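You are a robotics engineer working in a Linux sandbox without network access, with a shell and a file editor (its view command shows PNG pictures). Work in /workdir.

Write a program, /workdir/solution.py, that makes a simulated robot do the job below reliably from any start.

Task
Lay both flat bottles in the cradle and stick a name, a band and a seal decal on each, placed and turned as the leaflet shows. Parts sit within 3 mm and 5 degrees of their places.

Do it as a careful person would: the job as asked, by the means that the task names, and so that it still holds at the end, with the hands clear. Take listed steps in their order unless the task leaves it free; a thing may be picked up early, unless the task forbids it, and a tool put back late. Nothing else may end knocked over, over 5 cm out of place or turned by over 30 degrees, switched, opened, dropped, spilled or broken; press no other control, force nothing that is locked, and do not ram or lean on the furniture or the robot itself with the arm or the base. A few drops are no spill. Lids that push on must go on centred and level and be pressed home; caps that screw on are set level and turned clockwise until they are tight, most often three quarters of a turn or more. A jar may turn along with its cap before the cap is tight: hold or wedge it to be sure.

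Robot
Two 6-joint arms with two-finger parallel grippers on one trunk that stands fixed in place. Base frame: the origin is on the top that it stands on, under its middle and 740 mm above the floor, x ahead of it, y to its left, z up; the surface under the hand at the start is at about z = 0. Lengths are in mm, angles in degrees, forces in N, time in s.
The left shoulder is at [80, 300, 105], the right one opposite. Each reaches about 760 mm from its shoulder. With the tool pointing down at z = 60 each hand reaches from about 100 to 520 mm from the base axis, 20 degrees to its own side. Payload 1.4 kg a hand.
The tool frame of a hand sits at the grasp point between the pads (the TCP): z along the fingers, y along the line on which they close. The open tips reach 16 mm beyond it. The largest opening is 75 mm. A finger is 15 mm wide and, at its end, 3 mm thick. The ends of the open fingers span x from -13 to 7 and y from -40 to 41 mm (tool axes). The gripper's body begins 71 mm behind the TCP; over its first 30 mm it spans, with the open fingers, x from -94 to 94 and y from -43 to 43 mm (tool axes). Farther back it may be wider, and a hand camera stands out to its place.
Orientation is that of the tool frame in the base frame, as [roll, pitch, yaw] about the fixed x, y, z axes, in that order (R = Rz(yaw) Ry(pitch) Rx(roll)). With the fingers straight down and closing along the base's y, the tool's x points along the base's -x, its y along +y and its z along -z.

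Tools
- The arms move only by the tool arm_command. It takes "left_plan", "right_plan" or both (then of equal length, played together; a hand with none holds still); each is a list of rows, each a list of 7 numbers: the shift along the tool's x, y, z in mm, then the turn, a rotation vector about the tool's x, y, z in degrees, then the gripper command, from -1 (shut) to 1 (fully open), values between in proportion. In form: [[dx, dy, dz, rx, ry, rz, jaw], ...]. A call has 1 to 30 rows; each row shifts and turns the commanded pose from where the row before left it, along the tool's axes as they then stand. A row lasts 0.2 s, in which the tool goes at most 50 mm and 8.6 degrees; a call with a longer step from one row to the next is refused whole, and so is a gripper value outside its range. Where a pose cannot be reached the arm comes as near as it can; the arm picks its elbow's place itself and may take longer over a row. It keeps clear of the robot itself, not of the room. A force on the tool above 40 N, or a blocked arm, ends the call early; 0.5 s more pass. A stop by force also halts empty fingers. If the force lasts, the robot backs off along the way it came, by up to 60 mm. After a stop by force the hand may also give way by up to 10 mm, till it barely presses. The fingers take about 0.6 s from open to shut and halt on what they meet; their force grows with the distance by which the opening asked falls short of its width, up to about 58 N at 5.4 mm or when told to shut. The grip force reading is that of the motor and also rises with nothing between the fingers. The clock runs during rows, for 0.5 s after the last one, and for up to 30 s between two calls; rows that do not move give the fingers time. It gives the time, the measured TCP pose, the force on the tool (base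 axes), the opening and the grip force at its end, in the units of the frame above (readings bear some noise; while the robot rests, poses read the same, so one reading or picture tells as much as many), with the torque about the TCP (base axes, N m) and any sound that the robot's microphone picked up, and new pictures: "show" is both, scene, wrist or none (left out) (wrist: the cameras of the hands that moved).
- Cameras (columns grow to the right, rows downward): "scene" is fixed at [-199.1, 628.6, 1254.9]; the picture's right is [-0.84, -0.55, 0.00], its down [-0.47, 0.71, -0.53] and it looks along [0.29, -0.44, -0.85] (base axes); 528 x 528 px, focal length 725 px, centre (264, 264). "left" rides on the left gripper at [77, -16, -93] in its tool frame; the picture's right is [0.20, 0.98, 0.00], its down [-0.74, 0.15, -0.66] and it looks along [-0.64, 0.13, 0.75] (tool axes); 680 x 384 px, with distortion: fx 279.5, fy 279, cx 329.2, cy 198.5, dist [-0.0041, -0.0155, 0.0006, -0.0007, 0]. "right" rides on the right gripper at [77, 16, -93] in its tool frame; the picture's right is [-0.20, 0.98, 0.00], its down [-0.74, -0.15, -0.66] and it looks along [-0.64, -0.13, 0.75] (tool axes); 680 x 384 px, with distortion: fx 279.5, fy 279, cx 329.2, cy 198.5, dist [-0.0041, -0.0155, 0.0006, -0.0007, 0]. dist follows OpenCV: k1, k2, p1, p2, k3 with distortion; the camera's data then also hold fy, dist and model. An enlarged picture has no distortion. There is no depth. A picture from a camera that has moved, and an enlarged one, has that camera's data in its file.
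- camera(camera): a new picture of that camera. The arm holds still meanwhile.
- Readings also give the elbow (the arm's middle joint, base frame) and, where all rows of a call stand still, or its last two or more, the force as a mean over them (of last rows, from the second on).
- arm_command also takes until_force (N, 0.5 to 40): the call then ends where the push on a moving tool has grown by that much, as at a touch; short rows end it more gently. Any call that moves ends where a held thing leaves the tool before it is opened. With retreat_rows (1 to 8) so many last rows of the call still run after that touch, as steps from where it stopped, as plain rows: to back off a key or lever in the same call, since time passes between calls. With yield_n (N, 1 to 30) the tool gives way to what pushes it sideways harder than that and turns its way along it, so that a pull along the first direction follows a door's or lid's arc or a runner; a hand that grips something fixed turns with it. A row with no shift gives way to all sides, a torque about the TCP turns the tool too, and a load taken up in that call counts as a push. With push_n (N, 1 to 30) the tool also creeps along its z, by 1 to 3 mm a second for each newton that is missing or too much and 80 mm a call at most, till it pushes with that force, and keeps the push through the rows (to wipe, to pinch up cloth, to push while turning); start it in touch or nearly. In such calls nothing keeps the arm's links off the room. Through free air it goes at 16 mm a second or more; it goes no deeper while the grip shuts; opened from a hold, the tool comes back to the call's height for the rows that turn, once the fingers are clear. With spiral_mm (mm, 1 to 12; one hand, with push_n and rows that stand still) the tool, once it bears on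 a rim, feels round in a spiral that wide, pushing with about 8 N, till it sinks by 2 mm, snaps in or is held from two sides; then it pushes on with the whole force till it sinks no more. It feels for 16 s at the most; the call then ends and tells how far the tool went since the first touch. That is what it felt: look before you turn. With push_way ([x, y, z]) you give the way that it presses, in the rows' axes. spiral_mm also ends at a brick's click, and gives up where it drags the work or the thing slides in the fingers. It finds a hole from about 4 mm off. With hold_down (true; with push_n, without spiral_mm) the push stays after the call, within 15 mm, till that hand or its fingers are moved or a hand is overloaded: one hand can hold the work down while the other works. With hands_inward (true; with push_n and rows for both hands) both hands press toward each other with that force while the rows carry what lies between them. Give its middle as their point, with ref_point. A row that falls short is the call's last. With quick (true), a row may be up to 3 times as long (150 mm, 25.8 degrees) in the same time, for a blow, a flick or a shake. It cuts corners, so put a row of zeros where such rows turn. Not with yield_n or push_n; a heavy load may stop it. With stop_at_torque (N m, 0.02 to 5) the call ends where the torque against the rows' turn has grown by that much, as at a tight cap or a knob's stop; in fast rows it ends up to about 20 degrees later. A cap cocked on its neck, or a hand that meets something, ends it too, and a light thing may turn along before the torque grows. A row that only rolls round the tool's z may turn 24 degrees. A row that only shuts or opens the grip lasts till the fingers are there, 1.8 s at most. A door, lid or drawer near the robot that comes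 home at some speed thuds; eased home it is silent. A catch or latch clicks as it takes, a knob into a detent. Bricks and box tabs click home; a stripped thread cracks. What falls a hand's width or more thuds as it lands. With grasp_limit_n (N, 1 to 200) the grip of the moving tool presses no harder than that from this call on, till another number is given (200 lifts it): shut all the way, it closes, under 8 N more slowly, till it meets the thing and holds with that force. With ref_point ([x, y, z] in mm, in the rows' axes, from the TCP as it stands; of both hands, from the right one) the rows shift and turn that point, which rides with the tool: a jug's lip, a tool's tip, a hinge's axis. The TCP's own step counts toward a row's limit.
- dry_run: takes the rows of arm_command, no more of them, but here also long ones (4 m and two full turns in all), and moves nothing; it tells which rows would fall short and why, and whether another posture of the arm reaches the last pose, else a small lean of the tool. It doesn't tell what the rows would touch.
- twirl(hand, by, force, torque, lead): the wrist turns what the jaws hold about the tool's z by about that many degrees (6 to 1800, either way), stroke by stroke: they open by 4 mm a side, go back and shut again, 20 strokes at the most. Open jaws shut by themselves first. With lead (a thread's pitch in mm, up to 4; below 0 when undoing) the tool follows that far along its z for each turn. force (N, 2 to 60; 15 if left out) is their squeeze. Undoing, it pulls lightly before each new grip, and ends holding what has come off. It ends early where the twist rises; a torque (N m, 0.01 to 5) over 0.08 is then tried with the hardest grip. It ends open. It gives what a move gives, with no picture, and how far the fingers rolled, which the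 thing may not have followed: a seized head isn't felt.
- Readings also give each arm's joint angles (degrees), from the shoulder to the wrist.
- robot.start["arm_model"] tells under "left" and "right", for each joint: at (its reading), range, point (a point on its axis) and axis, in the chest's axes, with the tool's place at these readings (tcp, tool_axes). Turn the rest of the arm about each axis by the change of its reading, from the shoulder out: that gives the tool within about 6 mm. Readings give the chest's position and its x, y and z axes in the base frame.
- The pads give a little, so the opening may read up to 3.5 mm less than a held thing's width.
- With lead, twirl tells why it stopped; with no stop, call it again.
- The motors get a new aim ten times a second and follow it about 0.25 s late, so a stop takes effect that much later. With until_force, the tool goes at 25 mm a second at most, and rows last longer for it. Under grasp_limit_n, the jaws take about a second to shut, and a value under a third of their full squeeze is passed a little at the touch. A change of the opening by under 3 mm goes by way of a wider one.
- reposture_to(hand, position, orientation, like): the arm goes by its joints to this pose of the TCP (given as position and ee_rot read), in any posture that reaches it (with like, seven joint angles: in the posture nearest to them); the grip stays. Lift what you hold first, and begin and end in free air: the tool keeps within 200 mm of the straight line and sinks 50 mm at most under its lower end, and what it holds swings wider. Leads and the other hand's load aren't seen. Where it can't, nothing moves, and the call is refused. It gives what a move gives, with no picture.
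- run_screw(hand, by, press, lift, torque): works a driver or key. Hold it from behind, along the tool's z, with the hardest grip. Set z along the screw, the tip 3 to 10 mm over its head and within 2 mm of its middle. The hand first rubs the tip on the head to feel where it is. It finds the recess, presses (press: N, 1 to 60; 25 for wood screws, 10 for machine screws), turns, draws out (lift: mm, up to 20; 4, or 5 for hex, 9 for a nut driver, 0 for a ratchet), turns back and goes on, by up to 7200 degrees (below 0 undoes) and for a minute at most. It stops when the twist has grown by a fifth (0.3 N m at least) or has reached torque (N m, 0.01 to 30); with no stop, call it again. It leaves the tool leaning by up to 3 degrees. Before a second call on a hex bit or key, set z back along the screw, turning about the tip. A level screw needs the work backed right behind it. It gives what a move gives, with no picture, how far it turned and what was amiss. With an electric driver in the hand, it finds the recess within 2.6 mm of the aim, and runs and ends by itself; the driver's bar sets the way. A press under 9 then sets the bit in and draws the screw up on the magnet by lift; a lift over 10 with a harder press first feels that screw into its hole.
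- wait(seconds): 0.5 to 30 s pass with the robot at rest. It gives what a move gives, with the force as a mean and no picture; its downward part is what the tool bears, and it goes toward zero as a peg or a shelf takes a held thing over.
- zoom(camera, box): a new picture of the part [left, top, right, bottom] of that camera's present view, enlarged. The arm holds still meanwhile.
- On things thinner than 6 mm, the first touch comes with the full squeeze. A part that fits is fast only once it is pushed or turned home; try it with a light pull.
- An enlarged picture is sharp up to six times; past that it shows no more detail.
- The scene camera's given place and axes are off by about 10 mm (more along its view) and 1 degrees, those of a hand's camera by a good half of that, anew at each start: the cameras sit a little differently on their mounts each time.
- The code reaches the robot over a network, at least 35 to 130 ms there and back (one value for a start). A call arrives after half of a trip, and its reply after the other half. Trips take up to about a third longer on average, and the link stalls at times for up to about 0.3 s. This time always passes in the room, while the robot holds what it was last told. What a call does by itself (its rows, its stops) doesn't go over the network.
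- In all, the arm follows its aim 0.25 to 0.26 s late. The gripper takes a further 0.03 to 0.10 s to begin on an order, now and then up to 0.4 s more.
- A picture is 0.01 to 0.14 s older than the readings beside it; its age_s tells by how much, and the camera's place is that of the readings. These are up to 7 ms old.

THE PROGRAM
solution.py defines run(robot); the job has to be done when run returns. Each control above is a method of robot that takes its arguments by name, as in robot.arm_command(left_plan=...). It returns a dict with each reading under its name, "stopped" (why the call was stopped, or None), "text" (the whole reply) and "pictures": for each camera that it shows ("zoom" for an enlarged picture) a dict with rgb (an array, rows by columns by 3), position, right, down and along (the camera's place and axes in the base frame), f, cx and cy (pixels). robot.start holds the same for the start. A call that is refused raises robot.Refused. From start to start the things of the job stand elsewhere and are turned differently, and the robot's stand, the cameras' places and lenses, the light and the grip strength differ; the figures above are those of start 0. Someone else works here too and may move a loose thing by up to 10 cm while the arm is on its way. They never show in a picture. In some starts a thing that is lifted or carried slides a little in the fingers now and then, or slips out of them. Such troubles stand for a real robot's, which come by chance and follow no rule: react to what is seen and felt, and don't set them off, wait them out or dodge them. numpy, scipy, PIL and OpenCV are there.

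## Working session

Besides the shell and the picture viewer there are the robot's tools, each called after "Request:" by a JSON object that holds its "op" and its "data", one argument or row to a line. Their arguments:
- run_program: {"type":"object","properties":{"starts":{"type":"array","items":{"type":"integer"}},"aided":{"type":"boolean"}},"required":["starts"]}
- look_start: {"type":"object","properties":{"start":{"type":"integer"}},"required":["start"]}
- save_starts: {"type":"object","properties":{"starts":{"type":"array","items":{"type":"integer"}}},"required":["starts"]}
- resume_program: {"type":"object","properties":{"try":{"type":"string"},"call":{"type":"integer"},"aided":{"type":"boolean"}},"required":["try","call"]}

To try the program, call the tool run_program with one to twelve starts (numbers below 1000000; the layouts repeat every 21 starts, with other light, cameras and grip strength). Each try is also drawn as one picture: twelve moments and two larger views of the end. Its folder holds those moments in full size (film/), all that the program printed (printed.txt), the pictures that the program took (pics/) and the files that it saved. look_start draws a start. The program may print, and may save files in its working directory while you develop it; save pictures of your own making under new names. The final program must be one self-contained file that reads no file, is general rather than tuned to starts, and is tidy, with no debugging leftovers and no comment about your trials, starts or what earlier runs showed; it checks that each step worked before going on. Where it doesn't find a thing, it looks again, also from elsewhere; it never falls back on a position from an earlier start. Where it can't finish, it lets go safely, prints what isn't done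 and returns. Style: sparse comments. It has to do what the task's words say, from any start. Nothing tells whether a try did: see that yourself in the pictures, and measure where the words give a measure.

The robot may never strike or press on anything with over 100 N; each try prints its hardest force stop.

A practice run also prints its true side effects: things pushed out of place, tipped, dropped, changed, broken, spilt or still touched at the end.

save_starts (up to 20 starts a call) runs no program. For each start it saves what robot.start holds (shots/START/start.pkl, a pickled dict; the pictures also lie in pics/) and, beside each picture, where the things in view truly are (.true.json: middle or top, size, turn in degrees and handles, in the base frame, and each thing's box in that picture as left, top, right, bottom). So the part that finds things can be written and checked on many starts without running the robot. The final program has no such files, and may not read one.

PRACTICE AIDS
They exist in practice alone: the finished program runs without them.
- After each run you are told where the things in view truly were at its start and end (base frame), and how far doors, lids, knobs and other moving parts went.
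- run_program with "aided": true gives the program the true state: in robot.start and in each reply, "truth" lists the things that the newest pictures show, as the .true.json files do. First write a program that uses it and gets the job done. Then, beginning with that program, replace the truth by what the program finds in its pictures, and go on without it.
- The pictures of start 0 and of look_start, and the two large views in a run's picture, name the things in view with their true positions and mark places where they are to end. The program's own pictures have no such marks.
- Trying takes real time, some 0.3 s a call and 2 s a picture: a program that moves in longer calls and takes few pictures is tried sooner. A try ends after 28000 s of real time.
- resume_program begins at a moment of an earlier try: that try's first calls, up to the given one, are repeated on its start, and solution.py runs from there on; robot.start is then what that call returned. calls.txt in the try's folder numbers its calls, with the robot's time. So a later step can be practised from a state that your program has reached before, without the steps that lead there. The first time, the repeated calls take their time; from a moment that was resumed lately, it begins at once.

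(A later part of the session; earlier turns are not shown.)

```bash
cd /workdir && cat dev/kin.py dev/room.py dev/cam.py dev/edge.py
```

```text
import copy
import itertools
import math
from collections import namedtuple

import cv2
import numpy as np
from scipy.optimize import least_squares
from scipy.spatial.transform import Rotation

SIDE = {"left": 1, "right": -1}
OTHER = {"left": "right", "right": "left"}
LIMITS = np.array([[-148, 148], [-88, 118], [2, 175], [-88, 88], [2, 178], [-118, 118]], float)
WRIST_TO_TCP = np.array([44.0, 0.0, 166.3])


def rot(axis, deg):
    c, s = math.cos(math.radians(deg)), math.sin(math.radians(deg))
    if axis == "x":
        return np.array([[1, 0, 0], [0, c, -s], [0, s, c]])
    if axis == "y":
        return np.array([[c, 0, s], [0, 1, 0], [-s, 0, c]])
    return np.array([[c, -s, 0], [s, c, 0], [0, 0, 1]])


def pose(R=None, p=(0, 0, 0)):
    T = np.eye(4)
    if R is not None:
        T[:3, :3] = R
    T[:3, 3] = p
    return T


def flat_pose(x, y, yaw, z=0.0):
    return pose(rot("z", yaw), (x, y, z))


def inv(T):
    return pose(T[:3, :3].T, -T[:3, :3].T @ T[:3, 3])


def apply(T, pts):
    return np.asarray(pts, float) @ T[:3, :3].T + T[:3, 3]


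def twist(v):
    """Pose from a shift (mm) and a rotation vector (degrees)."""
    return pose(cv2.Rodrigues(np.radians(np.asarray(v[3:6], float)))[0], v[:3])


def untwist(T):
    return np.r_[T[:3, 3], np.degrees(Rotation.from_matrix(T[:3, :3]).as_rotvec())]


def yaw_of(T):
    return math.degrees(math.atan2(T[1, 0], T[0, 0]))


def wrap(deg):
    return (deg + 180.0) % 360.0 - 180.0


def between(A, B, share):
    """A place part of the way from one place on the table to another."""
    return flat_pose(*(A + (B - A) * share)[:2, 3], yaw_of(A) + share * wrap(yaw_of(B) - yaw_of(A)))


def apart(A, B):
    return float(np.linalg.norm((A - B)[:2, 3])), abs(wrap(yaw_of(A) - yaw_of(B)))


def link_frames(hand, q):
    """Frames after each joint, and the tool frame."""
    s = SIDE[hand]
    T1 = pose(rot("z", -s * q[0]), (60, 300 * s, 105))
    T2 = T1 @ pose(rot("y", q[1]), (20, 0, 0))
    T3 = T2 @ pose(rot("y", q[2]), (0, 0, 264))
    T4 = T3 @ pose(rot("y", q[3]), (-60, 0, 245))
    T5 = T4 @ pose(rot("x", s * (90 - q[4])), (0, 0, 74))
    T6 = T5 @ pose(rot("z", -s * q[5]))
    return [T1, T2, T3, T4, T5, T6, T6 @ pose(None, WRIST_TO_TCP)]


def forward(hand, q):
    return link_frames(hand, q)[-1]


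def inverse(hand, T):
    """Joint angles with the elbow up, or None where the wrist is out of reach."""
    s = SIDE[hand]
    w = T[:3, 3] - T[:3, :3] @ WRIST_TO_TCP - (60, 300 * s, 105)
    az = math.degrees(math.atan2(w[1], w[0]))
    M = rot("z", -az) @ T[:3, :3]
    side = math.degrees(math.asin(np.clip(-M[1, 2], -1, 1)))
    pitch = math.degrees(math.atan2(M[0, 2], M[2, 2]))
    pitch = (pitch + 30) % 360 - 30
    roll = math.degrees(math.atan2(M[1, 0], M[1, 1]))
    r = math.hypot(w[0], w[1]) - 20 - 74 * math.sin(math.radians(pitch))
    z = w[2] - 74 * math.cos(math.radians(pitch))
    a, b, d = 264.0, math.hypot(60, 245), math.hypot(r, z)
    if not abs(a - b) + 1 < d < a + b - 1:
        return None
    q2 = math.degrees(math.atan2(r, z) - math.acos((a * a + d * d - b * b) / (2 * a * d)))
    q3 = math.degrees(math.acos((d * d - a * a - b * b) / (2 * a * b)) + math.atan2(60, 245))
    return np.array([-s * az, q2, q3, pitch - q2 - q3, 90 - s * side, -s * roll])


def joint_room(q):
    return -99.0 if q is None else float(min((q - LIMITS[:, 0]).min(), (LIMITS[:, 1] - q).min()))


# ---------------------------------------------------------------- clearance and paths

LINK_BALLS = [  # frame index, centre, radius
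    (0, (0, 0, -65), 45), (0, (12, 0, -5), 50),
    (1, (0, 0, 55), 38), (1, (0, 0, 100), 34), (1, (0, 0, 145), 34), (1, (0, 0, 190), 36), (1, (0, 0, 230), 42),
    (2, (0, 0, 0), 48), (2, (-45, 0, 45), 42), (2, (-60, 0, 95), 30), (2, (-60, 0, 140), 28),
    (2, (-60, 0, 185), 30), (3, (0, 0, 0), 42), (3, (-35, 0, 40), 26), (3, (-58, 0, 74), 34),
    (3, (-82, 0, 74), 33), (5, (0, 0, 0), 34), (5, (0, 0, 32), 31), (5, (0, 0, 60), 31),
]
BODY_BALLS = [((x, y, -80), 15) for x in (-78, -52, -27, -3) for y in (-30, 0, 30)] + [
    ((-78, 0, -103), 16), ((5, 0, -120), 9), ((30, -6, -114), 9), ((55, -12, -108), 11), ((82, -17, -100), 19)]
BLADE_BALLS = [((1, 1.5, 11), 6), ((-1, 2, 1), 8), ((-3, 3, -11), 10), ((-3, 5, -26), 10), ((-18, 5, -26), 10),
               ((-3, 8, -43), 11), ((-28, 8, -43), 13), ((-3, 10, -60), 12), ((-28, 10, -60), 13),
               ((-52, 10, -58), 13), ((-75, 10, -64), 11)]
MAST = np.array([(0, 0, 10, 52), (0, 0, 55, 42)] + [(-0.36 * (z - 70), 0, z, 27) for z in range(90, 560, 30)], float)
FOOT = np.array([33.0, 97.0, 55.0])  # half sizes of the box that the robot keeps clear round an arm's foot
N_LINK = len(LINK_BALLS)
N_TIP = 10  # the last balls are the ends of the two fingers
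_link_frame = np.array([b[0] for b in LINK_BALLS])
_link_point = np.array([b[1] for b in LINK_BALLS], float)


def hand_balls(hand, gap):
    blades = [(c[0], s * (c[1] + gap / 2), c[2], r) for c, r in BLADE_BALLS[::-1] for s in (1, -1)]
    return np.array([(c[0], c[1] * SIDE[hand], c[2], r) for c, r in BODY_BALLS] + blades, float)


def arm_balls(hand, q, tool):
    F = np.array(link_frames(hand, q))
    G = F[_link_frame]
    links = np.einsum("nij,nj->ni", G[:, :3, :3], _link_point) + G[:, :3, 3]
    return np.c_[np.r_[links, apply(F[-1], tool[:, :3])], np.r_[[b[2] for b in LINK_BALLS], tool[:, 3]]]


def placed(T, balls):
    return np.c_[apply(T, balls[:, :3]), balls[:, 3]]


def ball_gaps(a, b):
    d = np.sqrt(((a[:, None, :3] - b[None, :, :3]) ** 2).sum(2))
    return (d - a[:, 3:] - b[:, 3]).min(1)


def box_distance(p, half):
    out = np.abs(p) - half
    return np.linalg.norm(np.maximum(out, 0), axis=-1) + np.minimum(out.max(-1), 0)


class Space:
    """Free space of one arm among boxes (pose, half sizes), the mast, the table and the other arm."""

    def __init__(self, hand, boxes, other, tool, base=np.eye(4), bias=np.zeros(6)):
        self.hand, self.tool, self.base, self.bias = hand, tool, base, bias
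        self.into = np.array([inv(T) for T, _ in boxes])
        self.half = np.array([h for _, h in boxes], float)
        self.fixed = np.r_[MAST, other]

    def distance(self, p):
        d = box_distance(p @ self.into[:, :3, :3].transpose(0, 2, 1) + self.into[:, None, :3, 3], self.half[:, None])
        return np.minimum(d.min(0), p[:, 2])

    def room_gaps(self, q):
        b = arm_balls(self.hand, q + self.bias, self.tool)[2:]
        return self.distance(apply(self.base, b[:, :3])) - b[:, 3]

    def robot_gaps(self, q):
        b = arm_balls(self.hand, q, self.tool)
        gaps = ball_gaps(b[2:], self.fixed)
        foot = box_distance(np.abs(b[13:, :3]) - (60, 300, 0), FOOT) - b[13:, 3] + 6
        gaps[11:] = np.min([gaps[11:], ball_gaps(b[13:], b[:7]), foot], 0)
        gaps[N_LINK - 2:] = np.minimum(gaps[N_LINK - 2:], ball_gaps(b[N_LINK:], b[7:11]))
        return gaps

    def clearance(self, q, tips=True):
        if joint_room(q) < 1.5:
            return -99.0
        room = self.room_gaps(q)
        return float(min(room.min() if tips else room[:-N_TIP].min(), self.robot_gaps(q).min() - 4))

    def line_free(self, a, b, need):
        n = int(np.abs((b - a) * (1, 1, 1, 0.7, 0.5, 0.4)).max() / 1.6) + 1
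        order = sorted(range(1, n + 1), key=lambda k: -(k & -k))
        return all(self.clearance(a + (b - a) * k / n) >= need(a + (b - a) * k / n) for k in order)

    def path(self, start, goal, margin=18.0):
        """Joint path by two growing trees; the margin is relaxed close to tight ends."""
        ends = [(q, min(self.clearance(q), margin) - 1.5) for q in (start, goal)]

        def need(q):
            return min([margin] + [c + 0.8 * max(np.abs(q - e).max() - 3, 0) for e, c in ends])

        if self.line_free(start, goal, need):
            return [start, goal]
        rng = np.random.default_rng(1)
        low = np.maximum(np.minimum(start, goal) - (35, 45, 35, 50, 40, 50), LIMITS[:, 0] + 4)
        high = np.minimum(np.maximum(start, goal) + (35, 15, 25, 25, 40, 50), LIMITS[:, 1] - 4)
        trees = [([start], [-1]), ([goal], [-1])]

        def grow(tree, target, reach):
            nodes, parents = tree
            i = int(np.argmin(np.linalg.norm(np.array(nodes) - target, axis=1)))
            step = target - nodes[i]
            new = nodes[i] + step * min(1.0, reach / (np.linalg.norm(step) + 1e-9))
            if not self.line_free(nodes[i], new, need):
                return False
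            nodes.append(new)
            parents.append(i)
            return True

        def chain(tree):
            i, out = len(tree[0]) - 1, []
            while i >= 0:
                out.append(tree[0][i])
                i = tree[1][i]
            return out

        for k in range(900):
            a, b = trees[k % 2], trees[1 - k % 2]
            if grow(a, rng.uniform(low, high), rng.choice((12, 30, 60))) and grow(b, a[0][-1], 1e3):
                way = chain(trees[0])[::-1] + chain(trees[1])[1:]
                break
        else:
            return None
        for _ in range(25):
            if len(way) < 3:
                break
            i, j = sorted(rng.choice(len(way) - 1, 2, replace=False))
            a, b = (way[n] + (way[n + 1] - way[n]) * rng.choice((0, rng.random(), 1)) for n in (i, j))
            if self.line_free(a, b, need):
                way = way[:i + 1] + [a, b] + way[j + 1:]
                way = [q for n, q in enumerate(way) if n == 0 or np.abs(q - way[n - 1]).max() > 1e-6]
        return way


def box(T, low, high):
    low, high = np.array(low, float), np.array(high, float)
    return T @ pose(None, (low + high) / 2), (high - low) / 2


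# ---------------------------------------------------------------- pictures

class View:
    """A picture with its lens; `told` is the camera's pose as the robot reports it."""

    def __init__(self, pic, stance=None):
        self.rgb = np.asarray(pic["rgb"])
        self.f = np.array([pic["f"], pic.get("fy", pic["f"])], float)
        self.c = np.array([pic["cx"], pic["cy"]], float) - 0.5
        self.dist = np.array(pic["dist"], float) if pic.get("dist") is not None else np.zeros(5)
        u, _, vt = np.linalg.svd(np.c_[pic["right"], pic["down"], pic["along"]])
        self.told = pose(u @ vt, pic["position"])
        self.size = np.array(self.rgb.shape[1::-1])
        self.stance, self.maps = stance, {}
        self.mask, self.screens, self.balls = np.zeros(self.rgb.shape[:2], np.float32), [], MAST

    def pixel(self, P):
        """Pixels of points given in the camera's frame."""
        xy = P[..., :2] / np.maximum(P[..., 2:], 1e-3)
        if self.dist.any():
            k1, k2, p1, p2, k3 = self.dist
            x, y = xy[..., 0], xy[..., 1]
            r2 = np.minimum(x * x + y * y, 2.6)
            k = 1 + r2 * (k1 + r2 * (k2 + r2 * k3))
            xy = np.stack([x * k + 2 * p1 * x * y + p2 * (r2 + 2 * x * x),
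                           y * k + p1 * (r2 + 2 * y * y) + 2 * p2 * x * y], -1)
        return xy * self.f + self.c

    def rays(self, uv):
        K = np.array([[self.f[0], 0, self.c[0]], [0, self.f[1], self.c[1]], [0, 0, 1]])
        xy = cv2.undistortPoints(np.asarray(uv, float).reshape(-1, 1, 2), K, self.dist).reshape(-1, 2)
        return np.c_[xy, np.ones(len(xy))]

    def inside(self, uv, edge=1):
        return ((uv >= edge) & (uv <= self.size - 1 - edge)).all(-1)


def sample(img, uv):
    uv = np.asarray(uv, np.float32)
    flat = uv.reshape(-1, 2)
    pad = 1000 - len(flat) % 1000
    grid = np.pad(flat, ((0, pad), (0, 0))).reshape(-1, 1000, 2)
    out = cv2.remap(img, grid, None, cv2.INTER_LINEAR, borderMode=cv2.BORDER_REPLICATE)
    return out.reshape(-1, *img.shape[2:])[:len(flat)].reshape(*uv.shape[:-1], *img.shape[2:])


def colour_map(view, name):
    """A picture in which things of the named colour are high."""
    if name not in view.maps:
        r, g, b = np.moveaxis(view.rgb.astype(np.float32), 2, 0)
        view.maps[name] = cv2.GaussianBlur({
            "blue": lambda: b - 0.5 * (r + g),
            "red": lambda: 150 * (r - 0.5 * (g + b)) / (r + 60),
            "warm": lambda: r - b,
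            "gold": lambda: np.minimum(r, g) - b,
            "white": lambda: np.minimum(np.minimum(r, g), b),
            "dark": lambda: -(r + g + b) / 3,
        }[name](), (0, 0), 0.6)
    return view.maps[name]


def colour_slope(view, name, blur):
    """Gradient of a colour map, scaled so that a step edge gives its height."""
    if (name, blur) not in view.maps:
        smooth = cv2.GaussianBlur(colour_map(view, name), (0, 0), blur)
        view.maps[name, blur] = np.dstack(np.gradient(smooth)[::-1]) * np.float32(2.5 * blur + 1)
    return view.maps[name, blur]


def block(x0, x1, y0, y1, z0, z1=None):
    zs = (z0,) if z1 is None else (z0, z1)
    return np.array([(x, y, z) for z in zs for x, y in ((x0, y0), (x1, y0), (x1, y1), (x0, y1))], float)


def outline(view, T, corners, spacing=4.0):
    """Points on the silhouette of a convex solid, with their outward normals in the picture."""
    P, none = apply(T, corners), (np.zeros((0, 3)), np.zeros((0, 2)))
    if P[:, 2].min() < 8:
        return none
    xy = P[:, :2] / P[:, 2:]
    i = cv2.convexHull(xy.astype(np.float32), returnPoints=False).ravel()
    j = np.roll(i, -1)
    run = np.r_[0, np.cumsum(np.linalg.norm(xy[j] - xy[i], axis=1) * view.f[0])]
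    at = np.arange(spacing / 2, run[-1], max(spacing, run[-1] / 400))
    if len(at) < 3:
        return none
    k = np.searchsorted(run, at) - 1
    i, j, s = i[k], j[k], (at - run[k]) / (run[k + 1] - run[k])
    t = (s * P[i, 2] / (s * P[i, 2] + (1 - s) * P[j, 2]))[:, None]
    Q = P[i] + (P[j] - P[i]) * t
    uv = view.pixel(Q)
    d = view.pixel(Q + (P[j] - P[i]) * 1e-3) - uv
    normal = np.c_[d[:, 1], -d[:, 0]] / (np.linalg.norm(d, axis=1)[:, None] + 1e-12)
    keep = view.inside(uv, 3) & ((Q[:, :2] ** 2).sum(1) < 2.4 * Q[:, 2] ** 2)
    return (corners[i] + (corners[j] - corners[i]) * t)[keep], normal[keep]


def behind_boxes(Q, boxes):
    """Which points lie behind one of the boxes; all in the camera's frame."""
    out = np.zeros(len(Q), bool)
    for T, half in boxes:
        a, d = -T[:3, 3] @ T[:3, :3], Q @ T[:3, :3]
        d = np.where(np.abs(d) < 1e-9, 1e-9, d)
        t0, t1 = (-half - a) / d, (half - a) / d
        enter, leave = np.minimum(t0, t1).max(1), np.maximum(t0, t1).min(1)
        out |= (enter < leave) & (leave > 0) & (enter < 1 - 1.5 / np.linalg.norm(d, axis=1))
    return out


def behind_balls(Q, balls):
    t = np.clip(Q @ balls[:, :3].T / (Q ** 2).sum(1)[:, None], 0, 1)
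    return (np.linalg.norm(Q[:, None] * t[..., None] - balls[:, :3], axis=2) < balls[:, 3]).any(1)


def find_edges(img, uv, normal, reach, least):
    """Offsets along the normals to where the picture falls most steeply, with how steeply."""
    steps = np.arange(-reach - 2, reach + 2.01, 0.5)
    along = np.c_[-normal[:, 1], normal[:, 0]]
    line = uv[:, None] + normal[:, None] * steps[None, :, None]
    profile = sum(sample(img, line + along[:, None] * k) for k in (-1, 0, 1)) / 3
    fall = (profile[:, :-4] - profile[:, 4:] + profile[:, 1:-3] - profile[:, 3:-1]) / 1.5
    steps = steps[2:-2]
    peak = (fall[:, 1:-1] >= fall[:, :-2]) & (fall[:, 1:-1] >= fall[:, 2:])
    k = np.argmax(fall[:, 1:-1] * peak * np.exp(-0.7 * (steps[1:-1] / reach) ** 2), axis=1) + 1
    n = np.arange(len(uv))
    a, b, c = fall[n, k - 1], fall[n, k], fall[n, k + 1]
    offset = steps[k] + 0.25 * np.clip((a - c) / np.minimum(a - 2 * b + c, -1e-6), -1, 1)
    return offset, np.where(peak[n, k - 1] & (b > least), b, 0.0)


BLADE = np.array([(7, 0, 16), (7, 3, 16), (-6, 0, 16), (-6, 3, 16), (8, 0, -66), (8, 19, -66), (-60, 0, -50),
                  (-88, 0, -66), (-88, 19, -66)], float)


def finger_mask(view, mount, gap, pad=3.0):
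    """Where the hand's own fingers and rail stand in its picture."""
    mask = np.zeros(view.rgb.shape[:2], np.uint8)
    parts = [(BLADE + (0, gap / 2, 0)) * (1, s, 1) for s in (1, -1)]
    for corners in parts + [block(-90, 10, -gap / 2 - 22, gap / 2 + 22, -80, -62)]:
        P = apply(inv(mount), corners)
        uv = P[:, :2] / np.maximum(P[:, 2:], 5) * view.f + view.c
        cv2.fillConvexPoly(mask, cv2.convexHull(np.clip(uv, -9000, 9000).astype(np.int32)), 1)
    size = 2 * int(pad * view.f[0] / 130) + 1
    return cv2.dilate(mask, np.ones((size, size), np.uint8)).astype(np.float32)
```

```bash
cd /workdir && cat dev/things.py dev/prints.py dev/belief.py
```

```text
# ---------------------------------------------------------------- the things of the job (mm, in their own frames)

Solid = namedtuple("Solid", "key corners colour least cut", defaults=[-1e9])
Decal = namedtuple("Decal", "length width on_feeder along turn flap steepest")

CRADLE = ("cradle",)
THINGS = [CRADLE] + [(kind, side) for kind in ("feeder", "bottle") for side in SIDE]
BED_Y, BED_Z, SEAT_X, SEAT_Z, BOTTLE_TOP = 68.0, 24.0, 3.2, 26.0, 34.0
LINER_Z, FEEDER_EDGE = 75.0, -40.7
DECALS = {"name": Decal(60.0, 22.0, (-32.5, 3.0), -21.0, 0.0, 20.0, 70),
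          "band": Decal(44.0, 22.0, (-38.5, 44.0), -67.0, -90.0, 14.7, 55),
          "seal": Decal(38.0, 32.0, (-38.5, -42.0), 30.0, -90.0, 12.7, 55)}
FINGER = np.array([(5, 0, 16), (5, 1.8, 16), (-7, 2, 16), (-7, 0, 16),
                   (7, 0, -6), (7, 5.1, -6), (-19.4, 5.8, -6), (-19.4, -1.3, -6)])
# cuts across the bottle's body: place along it, half width, half height, radius of the corners
BOTTLE_CUTS = [(-87, 25.4, 13.7, 4.5), (-86, 28.1, 16.3, 6.2), (-84, 28.6, 17, 6.8), (51.3, 28.6, 17, 6.8),
               (55, 26.8, 16, 4), (59.7, 21.5, 14.8, 4), (61, 14.3, 13.9, 4)]


def bottle_shape(cuts=BOTTLE_CUTS):
    turns = np.radians([0, 30, 60, 90])
    return np.array([(x, s * (w - r + r * math.cos(a)), 17 + t * (h - r + r * math.sin(a)))
                     for x, w, h, r in cuts for a in turns for s in (1, -1) for t in (1, -1)])


BOTTLE = bottle_shape()
HEEL_STOP = box(np.eye(4), (-92, -24, -2), (-87.3, 24, 17))  # behind a seated bottle, whose red it mirrors


def decal_shape(kind):
    a, b = DECALS[kind].length / 2, DECALS[kind].width / 2
    return np.array([(a, 0, 0), (0, b, 0), (-a, 0, 0), (0, -b, 0)]) if kind == "seal" else block(-a, a, -b, b, 0)


def finger_solids(hand, gap):
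    return [Solid(("fingers", hand), (FINGER + (0, gap / 2, 0)) * (1, s, 1), "dark", 10, -3.0) for s in (1, -1)]


def cradle_solids(free):
    beds = [Solid(CRADLE, block(-82.4, 51.6, -29.2, 29.2, 18, BED_Z) + (0, SIDE[s] * BED_Y, 0), "blue", 10) for s in free]
    return beds + [Solid(CRADLE, block(-96, 92.2, -112.1, 112.1, 0, 4), "dark", 12)]


def feeder_solids(key, stock):
    return [Solid(key, block(FEEDER_EDGE, 38.6, -64, 64, LINER_Z), "white", 25)] + [
        Solid(key, apply(T, decal_shape(kind)), "warm", 20) for kind, T in stock if kind != "seal"]


def screens_of(key):
    """Boxes just inside a thing, which hide what lies behind it."""
    here = np.eye(4)
    if key[0] == "feeder":
        return [box(here, (-38, -63, 0), (37, 63, 73))]
    if key[0] != "cradle":
        return [box(here, (-85, -26, 2), (50, 26, 32))]
    guides = [box(here, (x - 9, y - 4, 0), (x + 9, y + 4, 42)) for x in (40, -72) for y in (102, 34, -34, -102)]
    return guides + [box(here, (-92, y - 23, 0), (-85, y + 23, 42)) for y in (BED_Y, -BED_Y)]


# ---------------------------------------------------------------- finding things in a plan view

CELL = 3.0
PLAN = np.stack(np.meshgrid(np.arange(-30, 600, CELL), np.arange(-660, 660, CELL), indexing="ij"), -1)


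def plan_view(view, camera, z):
    """How much each cell of a level plane looks red, blue, white or warm: 0 to 1, and where it is in sight."""
    Q = apply(inv(camera), np.dstack([PLAN, np.full(PLAN.shape[:2], z)]))
    uv = view.pixel(Q)
    seen = view.inside(uv) & ((Q[..., :2] ** 2).sum(2) < 2.4 * Q[..., 2] ** 2) & (Q[..., 2] > 0)
    seen &= sample(view.mask, uv) < 0.5
    r, g, b = np.moveaxis(sample(cv2.GaussianBlur(view.rgb.astype(np.float32), (0, 0), 0.9), uv), 2, 0)
    pale = np.minimum(np.minimum(r, g), b)
    near = seen & (PLAN[..., 0] < 380) & (np.abs(PLAN[..., 1]) < 540) & (np.maximum(r, b) < 1.6 * pale)
    table = np.percentile(pale[near], 55) if near.sum() > 200 else 110.0
    looks = {"red": ((r - np.maximum(g, b)) / (r + 20) - 0.22) / 0.15,
             "blue": ((b - np.maximum(r, g)) / (b + 15) - 0.2) / 0.15,
             "white": (pale / table - 1.15) / 0.25, "warm": ((r - b) / (r + 20) - 0.2) / 0.15}
    return {name: np.clip(v, 0, 1).astype(np.float32) for name, v in looks.items()}, seen


def pattern(kind, stock=()):
    """Level of a thing's top, and rectangles (x0, x1, y0, y1) that must (+) or must not (-) have a look."""
    if kind == "bottle":
        return 24.0, [("red", -1, (-97, 71, -40, 40)), ("red", 1, (-87, 61, -30, 30))]
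    if kind == "cradle":
        return BED_Z, [("blue", w, (-82 - e, 52 + e, y - 29 - e, y + 29 + e)) for y in (BED_Y, -BED_Y)
                       for w, e in ((-1, 10), (1, 0))]
    if kind == "leaflet":
        return 2.0, [("white", -1, (-24, 12, -240, 240)), ("white", 1, (0, 18, -210, 210))]
    parts = [("white", -1, (-51, 49, -74, 74)), ("white", 1, (-41, 39, -64, 64))]
    for kind, T in stock:
        corners = apply(T, decal_shape(kind) * (0.5 if kind == "seal" else 1))
        bounds = (corners[:, 0].min(), corners[:, 0].max(), corners[:, 1].min(), corners[:, 1].max())
        parts += [("white", -2, bounds)] if kind == "seal" else [("white", 0, bounds), ("warm", 2, bounds)]
    return LINER_Z, parts


def best_match(plans, parts, yaws, region):
    """Place (x, y, yaw) where the pattern fits best, and how well, from 0 to 1 for a whole and flawless one."""
    n = int(max(math.hypot(max(map(abs, r[:2])), max(map(abs, r[2:]))) for *_, r in parts) / CELL) + 1
    u, v = np.meshgrid(*[np.arange(-n, n + 1) * CELL] * 2, indexing="ij")
    count = np.maximum(sum(seen for _, seen in plans), 1)
    signs = {name: (sum((2 * looks[name] - 1) * seen for looks, seen in plans) / count).astype(np.float32)
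             for name, *_ in parts}
    best = (-1.0, None)
    for yaw in yaws:
        c, s = math.cos(math.radians(yaw)), math.sin(math.radians(yaw))
        x, y = c * u + s * v, c * v - s * u
        kernels = {name: np.zeros(u.shape, np.float32) for name in signs}
        for name, weight, (x0, x1, y0, y1) in parts:
            kernels[name][(x >= x0) & (x <= x1) & (y >= y0) & (y <= y1)] = weight
        score = sum(cv2.filter2D(signs[name], -1, k, borderType=cv2.BORDER_CONSTANT) for name, k in kernels.items())
        score = np.where(region, score, -1e9) / sum(np.abs(k).sum() for k in kernels.values())
        i = np.unravel_index(np.argmax(score), score.shape)
        best = max(best, (float(score[i]), (*PLAN[i], yaw)), key=lambda b: b[0])
    return best


# ---------------------------------------------------------------- finding a decal by its gold print

FINE = 3.0  # cells to the mm


def cells(a, b):
    x, y = np.meshgrid(np.arange(-round(a * FINE), round(a * FINE) + 1), np.arange(-round(b * FINE), round(b * FINE) + 1))
    return np.dstack([x, y, 0 * x]) / FINE


def within(kind, p, margin):
    a, b = DECALS[kind].length / 2, DECALS[kind].width / 2
    x, y = np.abs(p[..., 0]), np.abs(p[..., 1])
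    return (x * b + y * a - a * b) / math.hypot(a, b) < margin if kind == "seal" else np.maximum(x - a, y - b) < margin


def relief(img):
    return cv2.GaussianBlur(img, (0, 0), 0.35 * FINE) - cv2.GaussianBlur(img, (0, 0), 1.8 * FINE)


def gold_at(view, T, p):
    """The gold in a picture at points of a frame, and which of them are in sight."""
    uv = view.pixel(apply(T, p))
    return sample(colour_map(view, "gold"), uv), view.inside(uv) & (sample(view.mask, uv) < 0.5)


class Print:
    """A decal's look, taken from a picture in which its pose T is known."""

    def __init__(self, kind, view, T):
        self.kind, self.p = kind, cells(DECALS[kind].length / 2 + 3, DECALS[kind].width / 2 + 3)
        gold, seen = gold_at(view, T, self.p)
        inside = within(kind, self.p, 0.2)
        self.look = relief(gold * inside)
        self.quality = float(self.look[within(kind, self.p, -1)].std() * seen[inside].all())
        keep("print", 128 + 4 * self.look)

    def find(self, view, T, reach=9.0, held=False):
        """How well the print is seen near the pose T, its (x, y, turn) there, and the height of a held one's fold.

        Of a held decal the far third lies flat, the middle third rises to the fold, and the flap doesn't count."""
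        d = DECALS[self.kind]
        used = within(self.kind, self.p, 2) & (self.p[..., 0] > (1.5 - d.flap / 2 if held else -99))
        rise = np.clip(0.5 - self.p[..., :1] / d.flap, 0, 1.2) * (0, 0, held)
        field = cells(self.p[-1, -1, 0] + reach, self.p[-1, -1, 1] + reach)
        look, best = (self.look * used).astype(np.float32), (0.0, np.zeros(4))
        for turn in np.arange(-1.6 * reach, 1.7 * reach, 2.4):
            gold, seen = gold_at(view, T @ flat_pose(0, 0, turn), field)
            img = relief(gold) * seen
            power = cv2.matchTemplate(img * img, used.astype(np.float32), cv2.TM_CCORR) + 0.5 * used.sum()
            score = cv2.matchTemplate(img, look, cv2.TM_CCORR) / np.sqrt(power * (look ** 2).sum())
            j, i = np.unravel_index(np.argmax(score), score.shape)
            if score[j, i] > best[0]:
                shift = rot("z", turn)[:2, :2] @ (np.array([i, j]) / FINE - reach)
                best = float(score[j, i]), np.r_[shift, turn, 1.0]

        def misfit(v):
            gold, seen = gold_at(view, T @ flat_pose(*v[:3]), self.p + rise * v[3])
            img = (relief(gold) * seen)[used]
            return np.r_[img / (np.linalg.norm(img) + 1e-6) - look[used] / np.linalg.norm(look), 0.04 * (v[3] - 1)]

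        if best[0] < 0.25:
            return best[0], np.zeros(3), 0.0
        v = best[1]
        for _ in range(8):
            J = np.array([(misfit(v + e) - misfit(v - e)) / 0.3 for e in 0.15 * np.eye(4)]).T
            v = v - np.clip(1.5 * np.linalg.lstsq(J, misfit(v), rcond=None)[0], -1, 1)
            v[3] = max(v[3], -0.3)
        keep("match", np.vstack([128 + 4 * relief(gold_at(view, T @ flat_pose(*v[:3]), self.p + rise * v[3])[0]), 128 + 4 * look]))
        return float(1 - (misfit(v)[:-1] ** 2).sum() / 2), v[:3], float(v[3])


# ---------------------------------------------------------------- where things and hands truly are

Fit = namedtuple("Fit", "x P hits surprise")
MASSES = [(1, (0, 0, 130), 1.3), (2, (-50, 0, 125), 1.0), (3, (-40, 0, 60), 0.45), (4, (0, 0, 0), 0.4),
          (5, (5, 0, 85), 0.7)]


def gravity_torque(hand, q):
    F, s = link_frames(hand, q), SIDE[hand]
    axes = [-s * F[0][:3, 2], F[1][:3, 1], F[2][:3, 1], F[3][:3, 1], -s * F[4][:3, 0], -s * F[5][:3, 2]]
    torque = np.zeros(6)
    for k, centre, mass in MASSES:
        p = apply(F[k], centre)
        for j in range(k + 1):
            d = p - F[j][:3, 3]
            torque[j] += 0.00981 * mass * (d[0] * axes[j][1] - d[1] * axes[j][0])
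    return torque


class Stance:
    """An arm as its motors read it; `lag` is command less reading."""

    def __init__(self, hand, q, lag=np.zeros(6), gap=75.0):
        self.hand, self.q, self.gap = hand, q, gap
        self.load, self.push = gravity_torque(hand, q), np.tanh(lag / 0.2)


class Belief:
    """Kalman filter over the arms' errors, the cameras' mounts and the places of things."""

    def __init__(self, mounts):
        self.mounts, self.at, self.rest, self.known = mounts, {}, {}, set()
        self.x, self.P, self.prior = np.zeros(0), np.zeros((0, 0)), np.zeros(0)
        for h in SIDE:
            self.set((h, "base"), (4, 4, 4, 0.9, 0.9, 0.9))
            self.set((h, "joint"), (1.2, 0.8, 1.0, 1.3, 1.3, 1.3))
            self.set((h, "sag"), (0.01, 0.06, 0.08, 0.3, 0.4, 0.4), (0, 0.06, 0.05, 0.4, 0.4, 0.4))
            self.set((h, "play"), (0.06,) * 6, (-0.14, -0.05, -0.04, -0.06, -0.05, -0.07))
            self.set((h, "mount"), (4, 4, 11, 0.6, 0.6, 0.6))
            self.set((h, "now"), (0.1,) * 6)

    def set(self, key, sigma, value=0.0):
        if key not in self.at:
            n = len(self.x)
            self.at[key] = np.arange(n, n + len(sigma))
            self.x, self.P, self.prior = (np.pad(a, (0, len(sigma))) for a in (self.x, self.P, self.prior))
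        i = self.at[key]
        self.x[i], self.P[i], self.P[:, i] = value, 0, 0
        self.P[i, i], self.prior[i] = np.square(sigma), sigma if key[0] in SIDE else 30
        self.known.add(key)

    def doubt(self, keep):
        """Keeps only this share of what the pictures have told, before they are gone through again."""
        P = np.linalg.inv(keep * np.linalg.inv(self.P) + (1 - keep) * np.diag(self.prior ** -2))
        self.P = (P + P.T) / 2

    def forget(self, key):
        """The states stay in place, unused until the thing is set anew."""
        self.known.discard(key)

    def loosen(self, key, sigma):
        i = self.at[key]
        self.P[i, i] += np.square(sigma)

    def moved(self, hand, degrees):
        """The part of an arm's error that no model covers fades as the arm moves."""
        i, keep = self.at[hand, "now"], math.exp(-degrees / 25) * 0.9
        self.x[i] *= keep
        self.P[i] *= keep
        self.P[:, i] *= keep
        self.P[i, i] += 0.1 ** 2 * (1 - keep ** 2)

    def base(self, hand, x):
        foot = pose(None, (60, 300 * SIDE[hand], 0))
        return foot @ twist(x[self.at[hand, "base"]]) @ inv(foot)

    def bias(self, st, x):
        part = {k: x[self.at[st.hand, k]] for k in ("joint", "sag", "play", "now")}
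        return part["joint"] + part["now"] + part["sag"] * st.load + part["play"] * st.push

    def tool(self, st, x=None):
        x = self.x if x is None else x
        return self.base(st.hand, x) @ forward(st.hand, st.q + self.bias(st, x))

    def joints(self, hand, T, lag=np.zeros(6)):
        """Readings at which the tool is truly at T."""
        q = inverse(hand, inv(self.base(hand, self.x)) @ T)
        return None if q is None else q - self.bias(Stance(hand, q, lag), self.x)

    def mount(self, hand, x=None):
        return self.mounts[hand] @ twist((self.x if x is None else x)[self.at[hand, "mount"]])

    def camera(self, view, x=None):
        return self.tool(view.stance, x) @ self.mount(view.stance.hand, x)

    def thing(self, key, x=None):
        """A lying thing's pose in the room; a held one's pose in the tool's frame."""
        v = (self.x if x is None else x)[self.at[key]]
        return self.rest[key] @ twist(v) if key[0] == "held" else flat_pose(*v, self.rest.get(key, 0.0))

    def seen_from(self, view, key, x=None):
        x = self.x if x is None else x
        if key[0] in ("fingers", "held"):
            T = inv(self.mount(key[1], x))
            return T @ self.thing(key, x) if key[0] == "held" else T
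        return inv(self.camera(view, x)) @ self.thing(key, x)

    def slope(self, view, key):
        """How a thing's pose in the camera's frame changes with the state."""
        parts = [key] if key in self.at else []
        parts += [(view.stance.hand, k) for k in ("mount", "base", "joint", "sag", "play", "now")]
        J, back = np.zeros((6, len(self.x))), inv(self.seen_from(view, key))
        for i in np.concatenate([self.at[k] for k in parts]):
            x = self.x.copy()
            x[i] += 0.01
            D = self.seen_from(view, key, x) @ back
            J[:, i] = np.r_[D[:3, 3], D[2, 1], D[0, 2], D[1, 0]] / 0.01
        return J

    def attach(self, view, key):
        """A thing that was just placed by a picture shares the error of that picture's camera."""
        J, i = self.slope(view, key), self.at[key]
        weight = np.c_[np.eye(3), np.cross(np.eye(3), self.seen_from(view, key)[:3, 3]).T]
        weight = np.r_[weight, np.c_[np.zeros((3, 3)), 60 * np.eye(3)]]
        own, F = weight @ J[:, i], np.eye(len(self.x))
        J[:, i] = 0
        F[i] -= np.linalg.lstsq(own, weight @ J, rcond=None)[0]
        self.P = F @ self.P @ F.T

    def covered(self, view, Q, x=None):
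        """Which points, given in the camera's frame, are hidden by fingers, arms or things."""
        boxes = [(self.seen_from(view, key, x) @ T, half) for key, (T, half) in view.screens]
        balls = placed(inv(self.camera(view, x)), view.balls)
        return (sample(view.mask, view.pixel(Q)) > 0.5) | behind_boxes(Q, boxes) | behind_balls(Q, balls)

    def contours(self, view, solids, x):
        """For each solid, the points of its outline that should be in sight."""
        out = []
        for solid in solids:
            T = self.seen_from(view, solid.key, x)
            p, normal = outline(view, T, solid.corners)
            ok = p[:, 2] > solid.cut
            if solid.key[0] != "fingers" and len(p):
                ok &= ~self.covered(view, apply(T, p), x)
            if solid.key[0] == "bottle" and self.rest[solid.key]:
                ok &= ~behind_boxes(1.3 * apply(T, p), [(T @ HEEL_STOP[0], HEEL_STOP[1])])
            if ok.any():
                out.append((solid, p[ok], normal[ok], view.pixel(apply(T, p[ok]))))
        return out

    def gradient(self, view, key, p, normal, x, slopes):
        Q = apply(self.seen_from(view, key, x), p)
        g = np.c_[normal, -(normal * Q[:, :2]).sum(1) / Q[:, 2]] * view.f[0] / Q[:, 2:]
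        return view.pixel(Q), np.c_[g, np.cross(Q, g)] @ slopes[key]

    def search(self, view, solids, slopes):
        """Tries out the few ways in which the picture is most uncertain; gives the best state and its roughness."""
        parts = self.contours(view, solids, self.x)
        if sum(len(p) for _, p, _, _ in parts) < 12:
            return self.x, 0.0
        J = np.concatenate([np.stack([self.gradient(view, s.key, p, n * 0 + e, self.x, slopes)[1] for e in np.eye(2)], 1)
                            for s, p, n, _ in parts])
        root = np.linalg.cholesky(self.P)
        U, S, Vt = np.linalg.svd(J.reshape(-1, len(self.x)) @ root, full_matrices=False)
        spread = S / math.sqrt(len(J))
        n = min(int((spread > 2).sum()), 4)
        if not n:
            return self.x, 3 * spread[0]
        step = max(2.5, (np.prod(6.6 * spread[:n]) / 30000) ** (1 / n))
        z = np.stack(np.meshgrid(*[np.arange(-int(3.3 * s / step), int(3.3 * s / step) + 1) * step / s
                                   for s in spread[:n]]), -1).reshape(-1, n)
        z = z[(z ** 2).sum(1) < 11].astype(np.float32)
        modes, score, k = (U[:, :n] * S[:n]).reshape(-1, 2, n).astype(np.float32), -0.4 * (z ** 2).sum(1), 0
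        every = len(J) // 160 + 1
        for solid, p, normal, uv in parts:
            at = uv[::every].astype(np.float32) + np.einsum("nij,hj->hni", modes[k:k + len(p):every], z)
            fall = -(sample(colour_slope(view, solid.colour, 0.6 * step), at) * normal[::every]).sum(2)
            score += np.clip(fall / (2 * solid.least), -0.3, 1).sum(1)
            k += len(p)
        return self.x + root @ Vt[:n].T @ z[np.argmax(score)], 1.5 * step + 3 * spread[n]

    def fit(self, view, solids):
        """State and covariance that agree with the picture, and for each thing how many of its edge points did."""
        slopes = {k: self.slope(view, k) for k in {s.key for s in solids}}
        x, reach = self.search(view, solids, slopes)
        grain = max(1.0, view.f[0] / 400)
        x, reach, info = x.copy(), np.clip(reach, 4 * grain, 14 * grain), np.linalg.inv(self.P)
        while True:
            found, hits = [], {}
            for solid, p, normal, uv in self.contours(view, solids, x):
                offset, steep = find_edges(colour_map(view, solid.colour), uv, normal, reach, solid.least)
                good = steep > 0
                found.append((solid.key, p[good], normal[good], (uv + normal * offset[:, None])[good], len(p)))
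            for scale in (reach / 2.5, reach / 4, reach / 5):
                H, pull, hits = info.copy(), info @ (x - self.x), {}
                for key, p, normal, edge, tried in found:
                    uv, J = self.gradient(view, key, p, normal, x, slopes)
                    r = ((uv - edge) * normal).sum(1)
                    w = 1 / (1 + (r / scale) ** 2) ** 1.5 / (2.5 * scale) ** 2
                    H += J.T @ (J * w[:, None])
                    pull += J.T @ (w * r)
                    hits[key] = hits.get(key, 0) + np.array([(np.abs(r) < 1.1 * grain).sum(), tried])
                x -= np.linalg.solve(H, pull)
            if reach <= 2.5 * grain:
                P = np.linalg.inv(H)
                return Fit(x, (P + P.T) / 2, hits, float((x - self.x) @ info @ (x - self.x)))
            reach = max(2.5 * grain, reach * 0.6)
```

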